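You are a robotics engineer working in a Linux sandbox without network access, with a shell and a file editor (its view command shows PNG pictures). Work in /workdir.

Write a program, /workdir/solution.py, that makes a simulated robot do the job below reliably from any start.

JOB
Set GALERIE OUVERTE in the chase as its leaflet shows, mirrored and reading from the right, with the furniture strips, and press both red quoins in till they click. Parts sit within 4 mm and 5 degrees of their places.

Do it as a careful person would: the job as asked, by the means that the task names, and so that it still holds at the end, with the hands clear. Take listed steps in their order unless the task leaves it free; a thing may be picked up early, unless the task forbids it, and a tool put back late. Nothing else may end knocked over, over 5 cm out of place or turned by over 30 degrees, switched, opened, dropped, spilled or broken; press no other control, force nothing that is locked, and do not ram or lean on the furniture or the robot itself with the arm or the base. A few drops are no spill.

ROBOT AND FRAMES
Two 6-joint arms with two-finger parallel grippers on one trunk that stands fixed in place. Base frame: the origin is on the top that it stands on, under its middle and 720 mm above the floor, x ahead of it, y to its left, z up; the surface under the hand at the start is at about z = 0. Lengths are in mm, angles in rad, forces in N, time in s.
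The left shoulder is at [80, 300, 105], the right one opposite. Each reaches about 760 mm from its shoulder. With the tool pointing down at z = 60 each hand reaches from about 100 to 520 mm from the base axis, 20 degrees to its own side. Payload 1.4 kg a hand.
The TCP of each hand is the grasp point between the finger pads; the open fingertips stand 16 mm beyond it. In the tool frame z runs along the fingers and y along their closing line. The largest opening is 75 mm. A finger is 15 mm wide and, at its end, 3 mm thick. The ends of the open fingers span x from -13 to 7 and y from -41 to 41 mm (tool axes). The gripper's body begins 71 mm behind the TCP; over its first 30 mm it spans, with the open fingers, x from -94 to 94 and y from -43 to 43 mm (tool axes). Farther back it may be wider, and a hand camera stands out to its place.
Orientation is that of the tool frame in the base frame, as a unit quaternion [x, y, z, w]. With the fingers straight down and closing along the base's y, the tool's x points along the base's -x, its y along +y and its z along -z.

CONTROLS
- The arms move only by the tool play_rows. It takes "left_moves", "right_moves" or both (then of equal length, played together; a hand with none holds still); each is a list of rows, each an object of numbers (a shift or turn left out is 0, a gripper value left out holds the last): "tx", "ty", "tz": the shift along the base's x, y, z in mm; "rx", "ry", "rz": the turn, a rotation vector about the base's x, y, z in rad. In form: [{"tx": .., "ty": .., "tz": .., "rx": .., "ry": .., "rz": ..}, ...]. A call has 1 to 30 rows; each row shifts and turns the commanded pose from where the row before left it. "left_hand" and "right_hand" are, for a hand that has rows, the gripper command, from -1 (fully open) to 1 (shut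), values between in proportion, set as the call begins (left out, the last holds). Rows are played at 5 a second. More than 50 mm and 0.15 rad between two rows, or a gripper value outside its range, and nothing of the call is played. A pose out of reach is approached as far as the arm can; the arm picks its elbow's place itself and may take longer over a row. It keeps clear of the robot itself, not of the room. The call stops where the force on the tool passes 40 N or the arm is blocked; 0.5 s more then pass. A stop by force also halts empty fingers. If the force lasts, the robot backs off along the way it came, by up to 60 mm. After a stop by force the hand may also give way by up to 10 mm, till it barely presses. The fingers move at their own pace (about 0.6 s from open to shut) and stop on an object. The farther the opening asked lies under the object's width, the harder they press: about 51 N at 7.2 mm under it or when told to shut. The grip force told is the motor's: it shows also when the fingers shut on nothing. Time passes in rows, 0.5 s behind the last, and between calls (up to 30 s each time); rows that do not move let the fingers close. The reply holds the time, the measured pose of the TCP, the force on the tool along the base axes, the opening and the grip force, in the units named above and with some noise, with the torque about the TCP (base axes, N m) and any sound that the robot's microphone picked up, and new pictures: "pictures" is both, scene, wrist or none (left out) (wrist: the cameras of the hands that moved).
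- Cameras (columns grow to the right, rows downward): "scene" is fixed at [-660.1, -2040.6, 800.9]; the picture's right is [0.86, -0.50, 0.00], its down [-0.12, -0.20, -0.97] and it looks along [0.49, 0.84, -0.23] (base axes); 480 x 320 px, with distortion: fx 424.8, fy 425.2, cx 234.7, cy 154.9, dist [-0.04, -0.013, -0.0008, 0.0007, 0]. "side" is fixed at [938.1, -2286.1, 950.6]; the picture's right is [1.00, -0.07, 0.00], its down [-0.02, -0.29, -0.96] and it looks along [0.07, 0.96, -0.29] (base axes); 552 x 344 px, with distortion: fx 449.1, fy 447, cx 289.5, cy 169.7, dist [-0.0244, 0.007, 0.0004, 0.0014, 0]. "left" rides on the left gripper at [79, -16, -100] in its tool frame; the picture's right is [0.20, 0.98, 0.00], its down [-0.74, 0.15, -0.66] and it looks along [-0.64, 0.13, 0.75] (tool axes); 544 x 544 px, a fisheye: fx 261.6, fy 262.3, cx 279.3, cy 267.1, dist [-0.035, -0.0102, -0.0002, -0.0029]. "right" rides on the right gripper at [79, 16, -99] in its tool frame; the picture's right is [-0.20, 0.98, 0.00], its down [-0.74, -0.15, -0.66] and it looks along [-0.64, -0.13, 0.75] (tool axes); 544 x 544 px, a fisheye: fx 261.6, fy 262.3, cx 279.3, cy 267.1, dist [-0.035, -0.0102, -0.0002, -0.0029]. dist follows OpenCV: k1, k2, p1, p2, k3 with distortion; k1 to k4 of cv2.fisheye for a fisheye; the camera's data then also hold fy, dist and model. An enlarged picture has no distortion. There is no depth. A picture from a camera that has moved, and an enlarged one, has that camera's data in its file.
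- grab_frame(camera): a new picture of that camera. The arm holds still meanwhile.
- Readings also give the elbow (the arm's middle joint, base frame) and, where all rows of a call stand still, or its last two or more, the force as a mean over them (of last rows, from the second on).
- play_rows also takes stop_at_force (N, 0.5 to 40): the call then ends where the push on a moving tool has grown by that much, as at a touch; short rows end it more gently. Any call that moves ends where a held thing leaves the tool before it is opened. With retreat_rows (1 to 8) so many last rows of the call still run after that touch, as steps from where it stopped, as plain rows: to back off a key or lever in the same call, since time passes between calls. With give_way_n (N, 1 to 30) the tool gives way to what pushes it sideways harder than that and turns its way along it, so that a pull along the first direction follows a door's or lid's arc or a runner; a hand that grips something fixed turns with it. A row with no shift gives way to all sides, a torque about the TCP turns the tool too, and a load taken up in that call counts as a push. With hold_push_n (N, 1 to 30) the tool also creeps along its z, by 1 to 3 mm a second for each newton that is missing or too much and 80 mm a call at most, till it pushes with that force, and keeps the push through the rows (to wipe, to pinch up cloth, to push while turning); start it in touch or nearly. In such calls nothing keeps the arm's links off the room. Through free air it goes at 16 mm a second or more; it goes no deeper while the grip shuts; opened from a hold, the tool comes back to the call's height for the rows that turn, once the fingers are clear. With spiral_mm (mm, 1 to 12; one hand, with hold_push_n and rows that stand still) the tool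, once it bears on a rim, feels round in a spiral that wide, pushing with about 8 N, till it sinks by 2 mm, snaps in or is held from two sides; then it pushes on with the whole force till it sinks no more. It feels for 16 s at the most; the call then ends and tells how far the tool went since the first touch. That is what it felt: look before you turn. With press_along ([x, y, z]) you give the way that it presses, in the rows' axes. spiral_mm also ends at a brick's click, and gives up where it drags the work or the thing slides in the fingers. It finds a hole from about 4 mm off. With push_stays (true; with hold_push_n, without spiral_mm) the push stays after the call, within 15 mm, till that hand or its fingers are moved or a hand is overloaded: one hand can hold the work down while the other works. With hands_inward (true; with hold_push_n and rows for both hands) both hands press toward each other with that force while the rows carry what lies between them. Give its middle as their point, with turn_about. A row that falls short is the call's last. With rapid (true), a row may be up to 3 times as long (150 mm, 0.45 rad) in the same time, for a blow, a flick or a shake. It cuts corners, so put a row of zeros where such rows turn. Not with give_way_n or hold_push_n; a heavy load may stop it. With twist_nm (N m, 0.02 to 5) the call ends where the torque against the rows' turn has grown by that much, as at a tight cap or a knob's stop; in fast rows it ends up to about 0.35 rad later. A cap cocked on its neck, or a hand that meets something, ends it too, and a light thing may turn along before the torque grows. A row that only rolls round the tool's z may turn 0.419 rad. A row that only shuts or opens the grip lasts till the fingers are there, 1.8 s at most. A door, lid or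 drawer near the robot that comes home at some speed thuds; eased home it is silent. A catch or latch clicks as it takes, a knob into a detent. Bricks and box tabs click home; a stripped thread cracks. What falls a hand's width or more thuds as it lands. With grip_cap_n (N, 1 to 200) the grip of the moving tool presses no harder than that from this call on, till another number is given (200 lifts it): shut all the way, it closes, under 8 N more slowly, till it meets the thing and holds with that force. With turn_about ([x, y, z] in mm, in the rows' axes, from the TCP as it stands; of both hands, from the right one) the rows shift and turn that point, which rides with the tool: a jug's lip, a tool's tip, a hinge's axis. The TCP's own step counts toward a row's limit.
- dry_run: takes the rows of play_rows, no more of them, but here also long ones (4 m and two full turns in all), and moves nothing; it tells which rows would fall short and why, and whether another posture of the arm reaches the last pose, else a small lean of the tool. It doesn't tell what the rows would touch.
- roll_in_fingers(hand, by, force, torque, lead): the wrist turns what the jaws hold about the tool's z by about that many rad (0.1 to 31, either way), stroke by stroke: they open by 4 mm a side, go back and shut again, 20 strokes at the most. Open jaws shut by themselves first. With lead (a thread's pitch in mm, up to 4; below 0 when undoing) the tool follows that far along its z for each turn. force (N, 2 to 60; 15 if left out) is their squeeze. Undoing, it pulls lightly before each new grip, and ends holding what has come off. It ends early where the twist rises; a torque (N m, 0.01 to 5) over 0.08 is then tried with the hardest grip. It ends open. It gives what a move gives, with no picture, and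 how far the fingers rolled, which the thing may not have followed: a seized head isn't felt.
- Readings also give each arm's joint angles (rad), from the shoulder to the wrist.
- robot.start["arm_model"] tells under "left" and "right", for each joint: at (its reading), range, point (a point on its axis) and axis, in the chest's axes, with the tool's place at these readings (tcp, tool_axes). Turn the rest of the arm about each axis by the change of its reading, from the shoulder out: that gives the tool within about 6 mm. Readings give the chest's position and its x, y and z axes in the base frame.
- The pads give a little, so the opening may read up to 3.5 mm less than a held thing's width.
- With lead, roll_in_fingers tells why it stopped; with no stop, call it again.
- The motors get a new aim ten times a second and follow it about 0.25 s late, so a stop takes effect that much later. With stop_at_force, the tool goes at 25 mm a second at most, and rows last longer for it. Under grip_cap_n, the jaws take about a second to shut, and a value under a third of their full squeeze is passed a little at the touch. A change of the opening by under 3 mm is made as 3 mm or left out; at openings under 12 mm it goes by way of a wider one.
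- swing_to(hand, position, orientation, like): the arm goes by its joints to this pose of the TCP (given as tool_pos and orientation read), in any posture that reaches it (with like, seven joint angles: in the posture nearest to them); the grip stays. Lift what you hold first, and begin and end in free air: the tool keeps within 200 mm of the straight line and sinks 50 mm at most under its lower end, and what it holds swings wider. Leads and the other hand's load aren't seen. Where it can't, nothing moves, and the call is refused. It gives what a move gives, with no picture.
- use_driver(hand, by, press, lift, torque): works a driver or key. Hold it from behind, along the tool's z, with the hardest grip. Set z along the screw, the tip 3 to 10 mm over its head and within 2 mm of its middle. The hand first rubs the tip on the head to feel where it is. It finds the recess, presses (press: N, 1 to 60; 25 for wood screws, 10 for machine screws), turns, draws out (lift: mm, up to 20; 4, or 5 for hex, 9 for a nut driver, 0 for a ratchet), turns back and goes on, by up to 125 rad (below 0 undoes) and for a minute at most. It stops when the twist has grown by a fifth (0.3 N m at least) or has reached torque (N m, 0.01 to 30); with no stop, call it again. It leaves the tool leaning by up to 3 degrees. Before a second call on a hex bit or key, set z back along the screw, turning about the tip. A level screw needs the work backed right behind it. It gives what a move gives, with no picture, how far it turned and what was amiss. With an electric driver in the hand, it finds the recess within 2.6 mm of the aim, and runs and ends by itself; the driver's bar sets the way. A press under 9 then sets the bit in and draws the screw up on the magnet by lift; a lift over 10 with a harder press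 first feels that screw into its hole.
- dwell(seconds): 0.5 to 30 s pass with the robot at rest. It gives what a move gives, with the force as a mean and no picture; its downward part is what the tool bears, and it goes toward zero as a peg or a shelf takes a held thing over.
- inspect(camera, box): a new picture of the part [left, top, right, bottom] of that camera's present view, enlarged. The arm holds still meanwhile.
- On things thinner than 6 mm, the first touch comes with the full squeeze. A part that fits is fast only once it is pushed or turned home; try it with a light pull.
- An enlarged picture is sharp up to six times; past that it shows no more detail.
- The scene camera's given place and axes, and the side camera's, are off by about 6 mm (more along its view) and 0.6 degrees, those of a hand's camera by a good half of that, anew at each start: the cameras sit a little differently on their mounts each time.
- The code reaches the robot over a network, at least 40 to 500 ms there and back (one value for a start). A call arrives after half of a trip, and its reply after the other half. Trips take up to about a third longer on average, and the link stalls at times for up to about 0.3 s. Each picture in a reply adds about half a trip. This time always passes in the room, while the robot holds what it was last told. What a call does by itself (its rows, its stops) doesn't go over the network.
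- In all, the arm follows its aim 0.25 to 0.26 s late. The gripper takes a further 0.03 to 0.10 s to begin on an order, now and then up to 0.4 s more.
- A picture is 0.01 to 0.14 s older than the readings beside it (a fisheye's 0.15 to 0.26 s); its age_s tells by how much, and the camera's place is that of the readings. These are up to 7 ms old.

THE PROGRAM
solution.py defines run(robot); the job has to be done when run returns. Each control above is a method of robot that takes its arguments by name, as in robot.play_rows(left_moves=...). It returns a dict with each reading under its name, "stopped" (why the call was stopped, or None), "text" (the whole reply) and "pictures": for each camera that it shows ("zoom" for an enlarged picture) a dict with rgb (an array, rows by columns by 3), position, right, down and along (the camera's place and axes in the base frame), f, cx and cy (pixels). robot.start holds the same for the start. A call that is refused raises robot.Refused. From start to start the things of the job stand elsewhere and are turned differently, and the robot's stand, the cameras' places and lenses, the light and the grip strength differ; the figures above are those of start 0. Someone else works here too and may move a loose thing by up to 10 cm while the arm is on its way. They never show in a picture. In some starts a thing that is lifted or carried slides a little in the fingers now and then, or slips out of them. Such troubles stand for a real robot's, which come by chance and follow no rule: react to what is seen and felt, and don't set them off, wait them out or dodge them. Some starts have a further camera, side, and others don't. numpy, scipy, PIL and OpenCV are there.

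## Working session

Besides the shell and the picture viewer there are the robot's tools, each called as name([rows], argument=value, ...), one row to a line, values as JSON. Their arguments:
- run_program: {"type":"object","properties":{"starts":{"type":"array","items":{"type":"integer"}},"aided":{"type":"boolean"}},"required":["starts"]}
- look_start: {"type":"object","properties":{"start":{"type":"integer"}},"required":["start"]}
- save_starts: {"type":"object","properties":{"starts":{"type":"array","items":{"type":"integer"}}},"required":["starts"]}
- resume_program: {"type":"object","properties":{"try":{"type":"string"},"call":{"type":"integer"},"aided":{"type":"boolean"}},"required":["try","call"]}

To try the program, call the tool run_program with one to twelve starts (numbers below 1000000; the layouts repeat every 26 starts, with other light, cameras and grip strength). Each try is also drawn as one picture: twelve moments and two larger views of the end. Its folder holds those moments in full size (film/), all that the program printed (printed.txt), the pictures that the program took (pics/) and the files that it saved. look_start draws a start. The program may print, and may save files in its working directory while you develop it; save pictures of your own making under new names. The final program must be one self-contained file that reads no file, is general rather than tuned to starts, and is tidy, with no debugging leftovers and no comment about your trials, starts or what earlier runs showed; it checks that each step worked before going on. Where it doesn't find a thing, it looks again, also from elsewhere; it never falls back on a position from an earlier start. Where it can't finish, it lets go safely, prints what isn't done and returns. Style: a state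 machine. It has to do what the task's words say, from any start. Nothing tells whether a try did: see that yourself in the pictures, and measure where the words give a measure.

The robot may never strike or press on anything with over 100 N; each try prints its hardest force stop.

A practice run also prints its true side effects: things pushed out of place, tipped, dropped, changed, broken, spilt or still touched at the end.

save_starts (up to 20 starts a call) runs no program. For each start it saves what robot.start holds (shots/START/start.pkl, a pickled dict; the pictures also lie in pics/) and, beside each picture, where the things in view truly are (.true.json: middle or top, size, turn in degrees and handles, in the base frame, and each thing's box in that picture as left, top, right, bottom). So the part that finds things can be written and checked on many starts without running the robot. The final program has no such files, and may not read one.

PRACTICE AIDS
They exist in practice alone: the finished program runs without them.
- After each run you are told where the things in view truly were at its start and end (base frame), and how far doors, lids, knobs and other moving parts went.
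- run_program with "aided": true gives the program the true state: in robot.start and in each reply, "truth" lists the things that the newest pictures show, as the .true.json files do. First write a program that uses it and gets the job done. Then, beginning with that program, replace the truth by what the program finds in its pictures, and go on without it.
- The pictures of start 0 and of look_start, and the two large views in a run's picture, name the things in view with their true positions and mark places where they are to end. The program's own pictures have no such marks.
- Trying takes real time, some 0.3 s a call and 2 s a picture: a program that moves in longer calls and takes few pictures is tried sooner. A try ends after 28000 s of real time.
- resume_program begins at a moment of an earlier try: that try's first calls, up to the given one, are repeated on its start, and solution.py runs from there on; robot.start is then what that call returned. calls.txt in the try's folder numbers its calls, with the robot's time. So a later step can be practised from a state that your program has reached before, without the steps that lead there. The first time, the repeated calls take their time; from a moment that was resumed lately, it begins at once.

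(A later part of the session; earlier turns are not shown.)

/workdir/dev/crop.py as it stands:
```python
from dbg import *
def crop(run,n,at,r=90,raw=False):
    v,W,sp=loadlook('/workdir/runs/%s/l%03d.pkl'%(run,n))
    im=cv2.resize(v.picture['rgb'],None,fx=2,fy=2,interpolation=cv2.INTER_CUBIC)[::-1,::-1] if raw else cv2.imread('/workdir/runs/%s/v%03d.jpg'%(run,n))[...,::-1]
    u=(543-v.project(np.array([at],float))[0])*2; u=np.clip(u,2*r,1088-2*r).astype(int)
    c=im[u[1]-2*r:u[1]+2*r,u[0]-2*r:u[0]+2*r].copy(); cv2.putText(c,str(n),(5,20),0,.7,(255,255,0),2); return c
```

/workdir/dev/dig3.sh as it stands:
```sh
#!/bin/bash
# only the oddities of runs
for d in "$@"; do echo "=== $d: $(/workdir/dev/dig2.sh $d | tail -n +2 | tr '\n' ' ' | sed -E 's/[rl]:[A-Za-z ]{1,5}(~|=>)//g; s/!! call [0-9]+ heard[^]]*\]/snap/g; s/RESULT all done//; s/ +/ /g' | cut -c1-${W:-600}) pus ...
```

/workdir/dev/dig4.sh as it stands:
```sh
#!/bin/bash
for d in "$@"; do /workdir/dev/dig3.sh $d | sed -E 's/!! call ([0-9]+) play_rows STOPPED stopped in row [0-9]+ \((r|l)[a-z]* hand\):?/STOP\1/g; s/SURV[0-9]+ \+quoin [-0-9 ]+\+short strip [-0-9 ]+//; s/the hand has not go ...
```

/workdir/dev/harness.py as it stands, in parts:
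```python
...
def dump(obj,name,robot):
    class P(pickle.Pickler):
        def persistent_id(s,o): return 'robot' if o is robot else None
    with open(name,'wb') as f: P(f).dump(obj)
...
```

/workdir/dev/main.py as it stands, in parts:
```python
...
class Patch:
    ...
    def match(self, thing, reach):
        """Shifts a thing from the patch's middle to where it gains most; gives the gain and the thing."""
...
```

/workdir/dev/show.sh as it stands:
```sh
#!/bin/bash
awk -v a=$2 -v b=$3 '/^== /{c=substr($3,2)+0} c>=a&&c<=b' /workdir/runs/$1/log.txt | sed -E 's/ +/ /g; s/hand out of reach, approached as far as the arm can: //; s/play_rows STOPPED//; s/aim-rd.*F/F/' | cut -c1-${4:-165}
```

View /tmp/m.png

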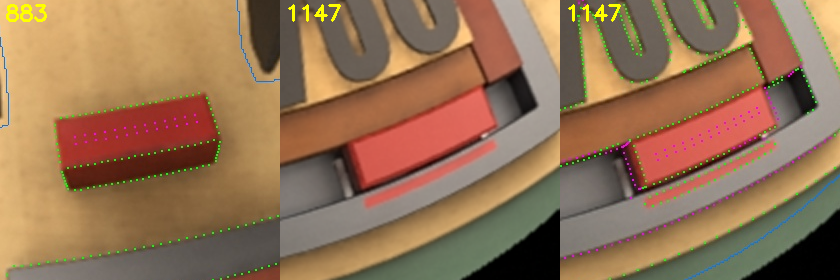

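```bash
cd /workdir/dev
cat > events.py <<'EOF'
"""intervals of looks between a drop or a tipping put-down and the next grip"""
import re,glob,os,pickle
ev=[]
for R in sorted(glob.glob('/workdir/runs/02[5-9]_*')+glob.glob('/workdir/runs/03*_*')):
    if not os.path.exists(R+'/log.txt'): continue
    cur=None; kind=None; prev=None
    for l in open(R+'/log.txt'):
        m=re.match(r"== (\w+) c(\d+) t\d+ (?:\('(.*?)')?",l)
        if m:
            if m[3]: kind=m[3]
            if m[1]=='RECOVER' and prev in('SET','PUT_ASIDE') and not cur: cur=dict(run=R.split('/')[-1],kind=kind,looks=[],new=[])
            elif m[1] in('SET','PUT_ASIDE','FINISH') and cur:
                if cur['looks']: ev.append(cur)
                cur=None
            prev=m[1]
        elif cur:
            m=re.match(r'\s+look c(\d+)',l)
            if m: cur['looks'].append(int(m[1]))
            m=re.match(r'\s+NEW (.*?) \[(.*?)\] (-?\d+) up \[(.*?)\]',l)
            if m and m[1]==cur['kind']: cur['new'].append((cur['looks'][-1],[float(x) for x in m[2].split()],int(m[3]),[float(x) for x in m[4].split()]))
ev=[e for e in ev if e['new'] and any(n[3][2]<.9 for n in e['new'])]
pickle.dump(ev,open('events.pkl','wb'))
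for i,e in enumerate(ev): print(i,e['run'].replace('_start','/'),e['kind'],len(e['looks']),' '.join('%d:%d,%d,%d u%s'%(n[0],*n[1],','.join('%g'%round(x,1) for x in n[3]).replace('-0,','0,')) for n in e['new']))
EOF
python3 events.py
```

```text
0 026/10 G 3 97:323,-283,27 u0,1,0
1 026/10 L 4 190:306,-357,46 u0.3,-0.6,-0.7 194:320,-378,23 u0,0,1
2 026/10 E 2 237:373,-288,33 u1,0,-0
3 026/11 E 5 242:356,-269,24 u0,-1,0
4 026/11 E 27 255:302,-253,25 u-0.3,0.1,-0.9 259:301,-256,28 u-0.5,0.1,-0.8 263:301,-255,27 u-0.1,0.2,-1 271:301,-256,28 u-0.5,0.1,-0.8 275:301,-253,28 u-0.4,0.1,-0.9 279:300,-263,24 u0,1,-0 283:302,-255,26 u-0.5,0.1,-0.8 287:301,-255,27 u-0.1,0.2,-1 295:301,-256,27 u-0.5,0.1,-0.9 299:302,-253,26 u-0.3,0.1,-0.9
5 026/12 A 7 194:297,85,27 u0,-1,-0
6 026/12 A 2 208:285,77,28 u0,1,-0
7 026/12 E 2 308:389,-243,33 u-1,0,0
8 026/12 E 2 319:308,-289,26 u0,1,-0
9 027/11 G 19 139:257,-383,27 u0,1,0
10 027/11 R 3 312:403,-218,37 u-0.3,-0.2,-0.9
11 027/11 R 17 332:384,-305,27 u0,-1,0 343:384,-304,27 u0,1,-0 354:384,-303,26 u0.1,0.1,-1 365:378,-305,25 u1,0.1,-0 378:379,-305,27 u0,1,-0 389:379,-303,24 u0.1,-0.1,-1
12 027/11 R 2 410:381,-301,27 u0,-1,-0
13 027/13 A 2 119:315,-45,30 u-0.1,1,0.2
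14 027/13 A 7 144:319,75,28 u0,1,-0
15 027/13 A 2 159:302,43,28 u0,1,-0
16 027/13 A 5 175:304,66,29 u0,1,-0
17 027/13 R 5 295:422,-221,26 u-0.6,-0.6,-0.6
18 027/13 R 65 350:407,-198,62 u0.5,0.7,-0.5 396:406,-197,63 u0.5,0.7,-0.5 447:237,247,27 u0,1,0
19 027/13 R 6 473:302,69,27 u0,1,0
20 027/14 L 2 193:284,-158,36 u1,0,-0
21 027/14 E 3 257:359,-302,24 u0,-1,-0
22 027/14 E 3 277:382,-395,24 u0,1,-0
23 027/14 R 2 339:407,-183,33 u-1,0,-0
24 033/52012 quoin 3 605:422,-325,25 u-1,0,-0.2
25 033/52012 quoin 2 616:374,-319,21 u-1,0,0
26 033/52012 quoin 2 636:306,-381,21 u-1,0,-0
27 035/10 V 24 393:220,284,24 u0,0,-1
28 035/10 V 3 418:268,51,33 u1,0,-0
29 035/10 V 3 437:263,23,29 u1,0,-0
30 035/10 V 2 456:287,26,33 u-1,0,0
31 035/13 V 20 421:223,150,25 u0,1,0.1 443:223,150,24 u0,1,0
32 035/14 I 3 216:266,-122,27 u0,0,-1
33 035/14 I 10 229:305,21,23 u0,0,-1 257:266,75,25 u-0.1,-0.1,-1
34 035/14 I 15 310:252,79,24 u0,0,-1
35 035/14 I 2 334:246,54,26 u0,-0.1,-1
36 035/14 I 6 364:275,34,21 u0,1,0
37 035/14 I 6 388:278,54,21 u0,1,0
38 035/14 quoin 3 855:363,-287,37 u0,-1,-0
39 035/16 G 3 84:287,-288,30 u0.3,-0.9,0.2
40 035/17 G 9 115:247,-364,28 u0,1,0.2 119:224,-407,25 u0,0.3,-0.9
41 035/17 G 19 170:220,-376,23 u0,0,-1
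42 035/17 G 2 185:222,-380,27 u0,-1,-0
43 035/17 G 14 288:229,9,27 u0,1,0
44 035/17 G 2 304:253,39,27 u0,1,0
```

```bash
cd /workdir; wc -l dev/p*.py dev/main.py; cat solution.py
```

```text
   309 dev/p1_model.py
   232 dev/p2_vision.py
   293 dev/p2b_detect.py
   208 dev/p3_arm.py
   776 dev/p4_job.py
  1845 dev/main.py
  3663 total
import sys
sys.path.insert(0,'/workdir/dev')
import wrap, inj
def run(robot): wrap.run(robot,hook=inj.random_drops(0.15,1))
```

```bash
cd /workdir/dev; cat p1_model.py | cut -c1-160
```

```text
"""Sets GALERIE OUVERTE in the chase, adds the furniture and presses the quoins home.

The hand cameras are located against a model of the things on the board, so that every
move is made in the board's frame and not by the motors' readings alone.  The right hand
sets all parts; the left hand passes over those that lie beyond the right one's reach.

    FIND_BOARD -> SURVEY -> CHOOSE -> PICK -> PUT_ASIDE -> CHOOSE       a part is passed on
                            CHOOSE -> PICK -> SET -> CHECK <-> PUSH     a part is set
                            CHOOSE -> INSPECT <-> PRESS, then FINISH    the forme is locked

A step that goes wrong leads through RECOVER back to CHOOSE.
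Lengths are in mm and angles in rad.
"""
import copy
import enum
import itertools
from collections import Counter
from dataclasses import dataclass
from typing import NamedTuple

import cv2
import numpy as np
from scipy.spatial.transform import Rotation

# ---------------------------------------------------------------------------- poses

AHEAD, RIGHTWARD, UP = np.array([(1.0, 0, 0), (0, -1.0, 0), (0, 0, 1.0)])


def pose(position=(0, 0, 0), rotation=None):
    matrix = np.eye(4)
    matrix[:3, 3] = position
    if rotation is not None:
        matrix[:3, :3] = rotation
    return matrix


def turn(vector):
    return pose(rotation=Rotation.from_rotvec(vector).as_matrix())


def flat(x, y, z, yaw=0.0):
    return pose((x, y, z)) @ turn((0, 0, yaw))


def inverse(matrix):
    return pose(-matrix[:3, :3].T @ matrix[:3, 3], matrix[:3, :3].T)


def apply(matrix, points):
    return np.asarray(points, float) @ matrix[:3, :3].T + matrix[:3, 3]


def nudged(matrix, step):
    """The pose shifted by step[:3] and turned about its own origin by step[3:]."""
    return pose(matrix[:3, 3] + step[:3], turn(step[3:])[:3, :3] @ matrix[:3, :3])


def difference(matrix, other):
    """The step that nudges other to matrix."""
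    rotation = Rotation.from_matrix(matrix[:3, :3] @ other[:3, :3].T)
    return np.r_[matrix[:3, 3] - other[:3, 3], rotation.as_rotvec()]


def yaw_of(matrix):
    return np.arctan2(-matrix[0, 1], matrix[1, 1])


def wrap(angle, period=2 * np.pi):
    return (angle + period / 2) % period - period / 2


def length(vector):
    return float(np.linalg.norm(vector))


def raising(direction):
    """The least turn that makes a direction point up."""
    axis = np.cross(direction, UP)
    angle = np.arctan2(length(axis), direction[2])
    return turn(angle * (axis / length(axis) if length(axis) > 1e-9 else AHEAD))


def tilt_of(matrix):
    return np.arccos(np.clip(matrix[2, 2], -1, 1))


def quarters_of(matrix):
    """By how many quarter turns a thing has fallen over."""
    return round(tilt_of(matrix) / (np.pi / 2))


def laid_flat(matrix):
    """The nearest attitude in which a box lies on one of its faces."""
    axis = np.abs(matrix[2, :3]).argmax()
    return raising(matrix[:3, axis] * np.sign(matrix[2, axis])) @ pose(rotation=matrix[:3, :3])


# ---------------------------------------------------------------------------- the things
# A thing's origin is the middle of its underside.  As set in the chase, its x points
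# away from the robot and its y to the left.

BOARD_TOP = 12.0
BOARD_SIZE = (318.0, 798.0, 12.0)
LEAFLET_FOOT, LEAFLET_SLOPE = 168.0, 0.58      # they lean back from behind the board
CHASE_SIZE = (168.0, 234.0, 16.0)
HOLLOW = (138.0, 204.0)
FLOOR = 3.0
SEATS = (-55.0, 55.0)
QUOIN_PROUD = 2.2
LETTER_DEPTH, LETTER_HEIGHT, SHOULDER = 42.0, 23.0, 20.0
LETTER_WIDTH = {"G": 31.0, "A": 33.0, "L": 25.6, "E": 24.0, "R": 29.5, "I": 17.5,
                "O": 27.7, "U": 26.4, "V": 30.0, "T": 23.0}
BAR_SIZE = {"long strip": (17.0, 186.0, 16.0), "short strip": (17.0, 119.0, 16.0),
            "quoin": (18.0, 50.0, 18.0)}

#GLYPHS#

# Usual colours of the materials: lit from above, and on a side.
COLOURS = {
    "table": ((98, 122, 97), (98, 122, 97)),
    "board": ((201, 166, 108), (105, 80, 42)),
    "wood": ((198, 156, 94), (113, 78, 36)),
    "ink": ((75, 71, 63), (34, 25, 16)),
    "iron": ((112, 112, 107), (29, 30, 29)),
    "outer iron": ((112, 112, 107), (72, 57, 35)),
    "white": ((175, 172, 162), (90, 90, 86)),
    "mark": ((177, 60, 52), (177, 60, 52)),
    "long strip": ((160, 102, 60), (54, 28, 10)),
    "short strip": ((130, 72, 53), (53, 29, 20)),
    "quoin": ((190, 76, 68), (81, 24, 14)),
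}
MATERIAL = {name: 2 * index for index, name in enumerate(COLOURS)}
PALETTE = np.array([colour for pair in COLOURS.values() for colour in pair], float)
GLYPH_SCALE = 8


def block(size, centre=(0.0, 0.0), foot=0.0):
    low = np.array([centre[0] - size[0] / 2, centre[1] - size[1] / 2, foot])
    return low, low + size


def points_along(start, end, spacing, margin):
    span = length(end - start)
    count = max(int((span - 2 * margin) / spacing), 1)
    share = (margin + (np.arange(count) + 0.5) * (span - 2 * margin) / count) / span
    return start + share[:, None] * (end - start), np.tile((end - start) / span, (count, 1))


def box_edges(low, high, spacing, top_only=False):
    ring = np.array([(low[0], low[1]), (high[0], low[1]), (high[0], high[1]), (low[0], high[1])])
    lines = []
    for here, there in zip(ring, np.roll(ring, -1, axis=0)):
        lines.append((np.r_[here, high[2]], np.r_[there, high[2]]))
        if not top_only:
            lines.append((np.r_[here, low[2]], np.r_[there, low[2]]))
            lines.append((np.r_[here, low[2]], np.r_[here, high[2]]))
    return [points_along(a, b, spacing, 1.2) for a, b in lines if length(b - a) > 3]


class Thing:
    """A rigid thing made of boxes, with points on its edges for fitting it to pictures."""

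    def __init__(self, kind, place=None):
        self.kind = kind
        self.pose = np.eye(4) if place is None else place
        self.is_letter = kind in LETTER_WIDTH
        self.glyph = None
        if kind == "board":
            self.size = np.array(BOARD_SIZE)
            self.boxes = [(*block(self.size), "board")]
            edges = box_edges(*block(self.size), 5.0)
        elif kind == "chase":
            edges = self._shape_chase()
        elif self.is_letter:
            self.size = np.array([LETTER_DEPTH, LETTER_WIDTH[kind], LETTER_HEIGHT])
            body = block((*self.size[:2], SHOULDER))
            self.boxes = [(*body, "wood")]
            edges = box_edges(*body, 3.0)
        else:
            self.size = np.array(BAR_SIZE[kind])
            self.boxes = [(*block(self.size), kind)]
            edges = box_edges(*block(self.size), 2.0)
            if kind == "quoin":
                stripe = block((2.4, 44.0, 0.05), foot=self.size[2])
                self.boxes.append((*stripe, "white"))
                edges += box_edges(*stripe, 3.0, top_only=True)
        self.relief_from = sum(len(points) for points, _ in edges)
        if self.is_letter and kind in GLYPHS:
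            edges += self._shape_glyph()
        self.points = np.vstack([points for points, _ in edges])
        self.tangents = np.vstack([tangents for _, tangents in edges])

    def _shape_chase(self):
        self.size = np.array(CHASE_SIZE)
        depth, width, height = CHASE_SIZE
        rim = (depth - HOLLOW[0]) / 2
        self.boxes = [(*block((depth, width, FLOOR)), "iron")]
        for side in (-1, 1):
            self.boxes.append((*block((rim, width, height), (side * (depth - rim) / 2, 0)), "iron"))
            self.boxes.append((*block((depth, rim, height), (0, side * (width - rim) / 2)), "iron"))
            self.boxes.append((*block((0.1, width, height), (side * depth / 2, 0)), "outer iron"))
            self.boxes.append((*block((depth, 0.1, height), (0, side * width / 2)), "outer iron"))
        edges = box_edges(*block(self.size), 2.5)
        edges += box_edges(*block((*HOLLOW, height)), 2.5, top_only=True)
        for seat in SEATS:
            mark = block((4.0, 50.0, 0.05), (-HOLLOW[0] / 2 - 4.0, seat), height)
            self.boxes.append((*mark, "mark"))
            edges += box_edges(*mark, 2.5, top_only=True)
            for side in (-1, 1):
                tick = block((16.0, 2.5, 3.0), (-HOLLOW[0] / 2 + 8.0, seat + side * 27.0), FLOOR)
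                self.boxes.append((*tick, "white"))
        return edges

    def _shape_glyph(self):
        outlines = [np.array(ring.split(), float).reshape(-1, 2) / 10 for ring in GLYPHS[self.kind]]
        self.glyph = np.zeros((48 * GLYPH_SCALE, 48 * GLYPH_SCALE), np.uint8)
        cv2.fillPoly(self.glyph, [np.round((ring[:, ::-1] + 24) * GLYPH_SCALE).astype(np.int32)
                                  for ring in outlines], 1)
        edges = []
        for ring in outlines:
            corners = np.c_[ring, np.full(len(ring), LETTER_HEIGHT)]
            for a, b in zip(corners, np.roll(corners, -1, axis=0)):
                if length(b - a) > 1.5:
                    edges.append(points_along(a, b, 1.6, 0.5))
        return edges

    def inked(self, points):
        cell = np.clip(np.round((points[:, :2] + 24) * GLYPH_SCALE), 0, len(self.glyph) - 1).astype(int)
        return self.glyph[cell[:, 0], cell[:, 1]] > 0

    def edges_from(self, eye):
        """Edge points and their directions in the board's frame, as they show from the eye."""
        points = self.points.copy()
        relief, along = points[self.relief_from:], self.tangents[self.relief_from:]
        to_eye = apply(inverse(self.pose), eye) - relief
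        facing = along[:, 1] * to_eye[:, 0] - along[:, 0] * to_eye[:, 1] > 0
        relief[facing, 2] = SHOULDER
        return apply(self.pose, points), self.tangents @ self.pose[:3, :3].T

    def hit(self, eye, rays):
        """For each ray, the distance to this thing and the index of the colour met there."""
        eye, rays = apply(inverse(self.pose), eye), rays @ self.pose[:3, :3]
        rays = np.where(np.abs(rays) < 1e-9, 1e-9, rays)
        distance, colour = np.full(len(rays), np.inf), np.zeros(len(rays), int)
        for low, high, material in self.boxes:
            first, second = (low - eye) / rays, (high - eye) / rays
            entries = np.minimum(first, second)
            entry = entries.max(axis=1)
            met = (entry <= np.maximum(first, second).min(axis=1)) & (entry > 0) & (entry < distance)
            distance[met] = entry[met]
            colour[met] = MATERIAL[material] + (np.abs(self.pose[2, entries[met].argmax(axis=1)]) < 0.7)
        if self.glyph is not None:
            for level in np.linspace(LETTER_HEIGHT, SHOULDER + 0.05, 4):
                entry = (level - eye[2]) / rays[:, 2]
                met = (entry > 0) & (entry < distance) & self.inked(eye + entry[:, None] * rays)
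                distance[met] = entry[met]
                colour[met] = MATERIAL["ink"] + (level < LETTER_HEIGHT or self.pose[2, 2] < 0.7)
        return distance, colour

    def at(self, place):
        twin = copy.copy(self)
        twin.pose = place
        return twin

    @property
    def centre(self):
        return apply(self.pose, (0, 0, self.size[2] / 2))

    @property
    def foot(self):
        """The point under the thing's middle that is level with its lowest corner."""
        return self.centre - UP * (np.abs(self.pose[2, :3]) @ self.size / 2)

    def centred(self, attitude, centre):
        return self.at(pose(centre - self.at(attitude).centre) @ attitude)

    def stood(self, attitude, foot):
        return self.at(pose(foot - self.at(attitude).foot) @ attitude)

    def holds(self, points):
        """Which of these points lie inside the thing."""
        local = apply(inverse(self.pose), points)
        return np.any([np.all((low < local) & (local < high), axis=1) for low, high, _ in self.boxes], axis=0)

    def fills(self, other):
        """Tells whether the thing takes up much of another's room."""
        inner = other.centre + (other.corners(-4) - other.centre) * np.linspace(0, 1, 6)[:, None, None]
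        return self.holds(inner.reshape(-1, 3)).mean() > 0.2

    def corners(self, margin=0.0):
        signs = np.array(list(itertools.product((-1, 1), repeat=3)))
        return self.centre + (signs * (self.size / 2 + margin)) @ self.pose[:3, :3].T


def cast(things, eye, rays):
    """For each ray: the distance, the index of the thing (-1 for the table) and the colour met."""
    distance = eye[2] / np.maximum(-rays[:, 2], 1e-6)
    owner, colour = np.full(len(rays), -1), np.full(len(rays), MATERIAL["table"])
    for index, thing in enumerate(things):
        offset = thing.centre - eye
        near = np.flatnonzero(offset @ offset - (rays @ offset) ** 2 < thing.size @ thing.size / 4 + 1)
        if len(near):
            reach, met_colour = thing.hit(eye, rays[near])
            met = reach < distance[near]
            distance[near[met]], owner[near[met]], colour[near[met]] = reach[met], index, met_colour[met]
    return distance, owner, colour
```

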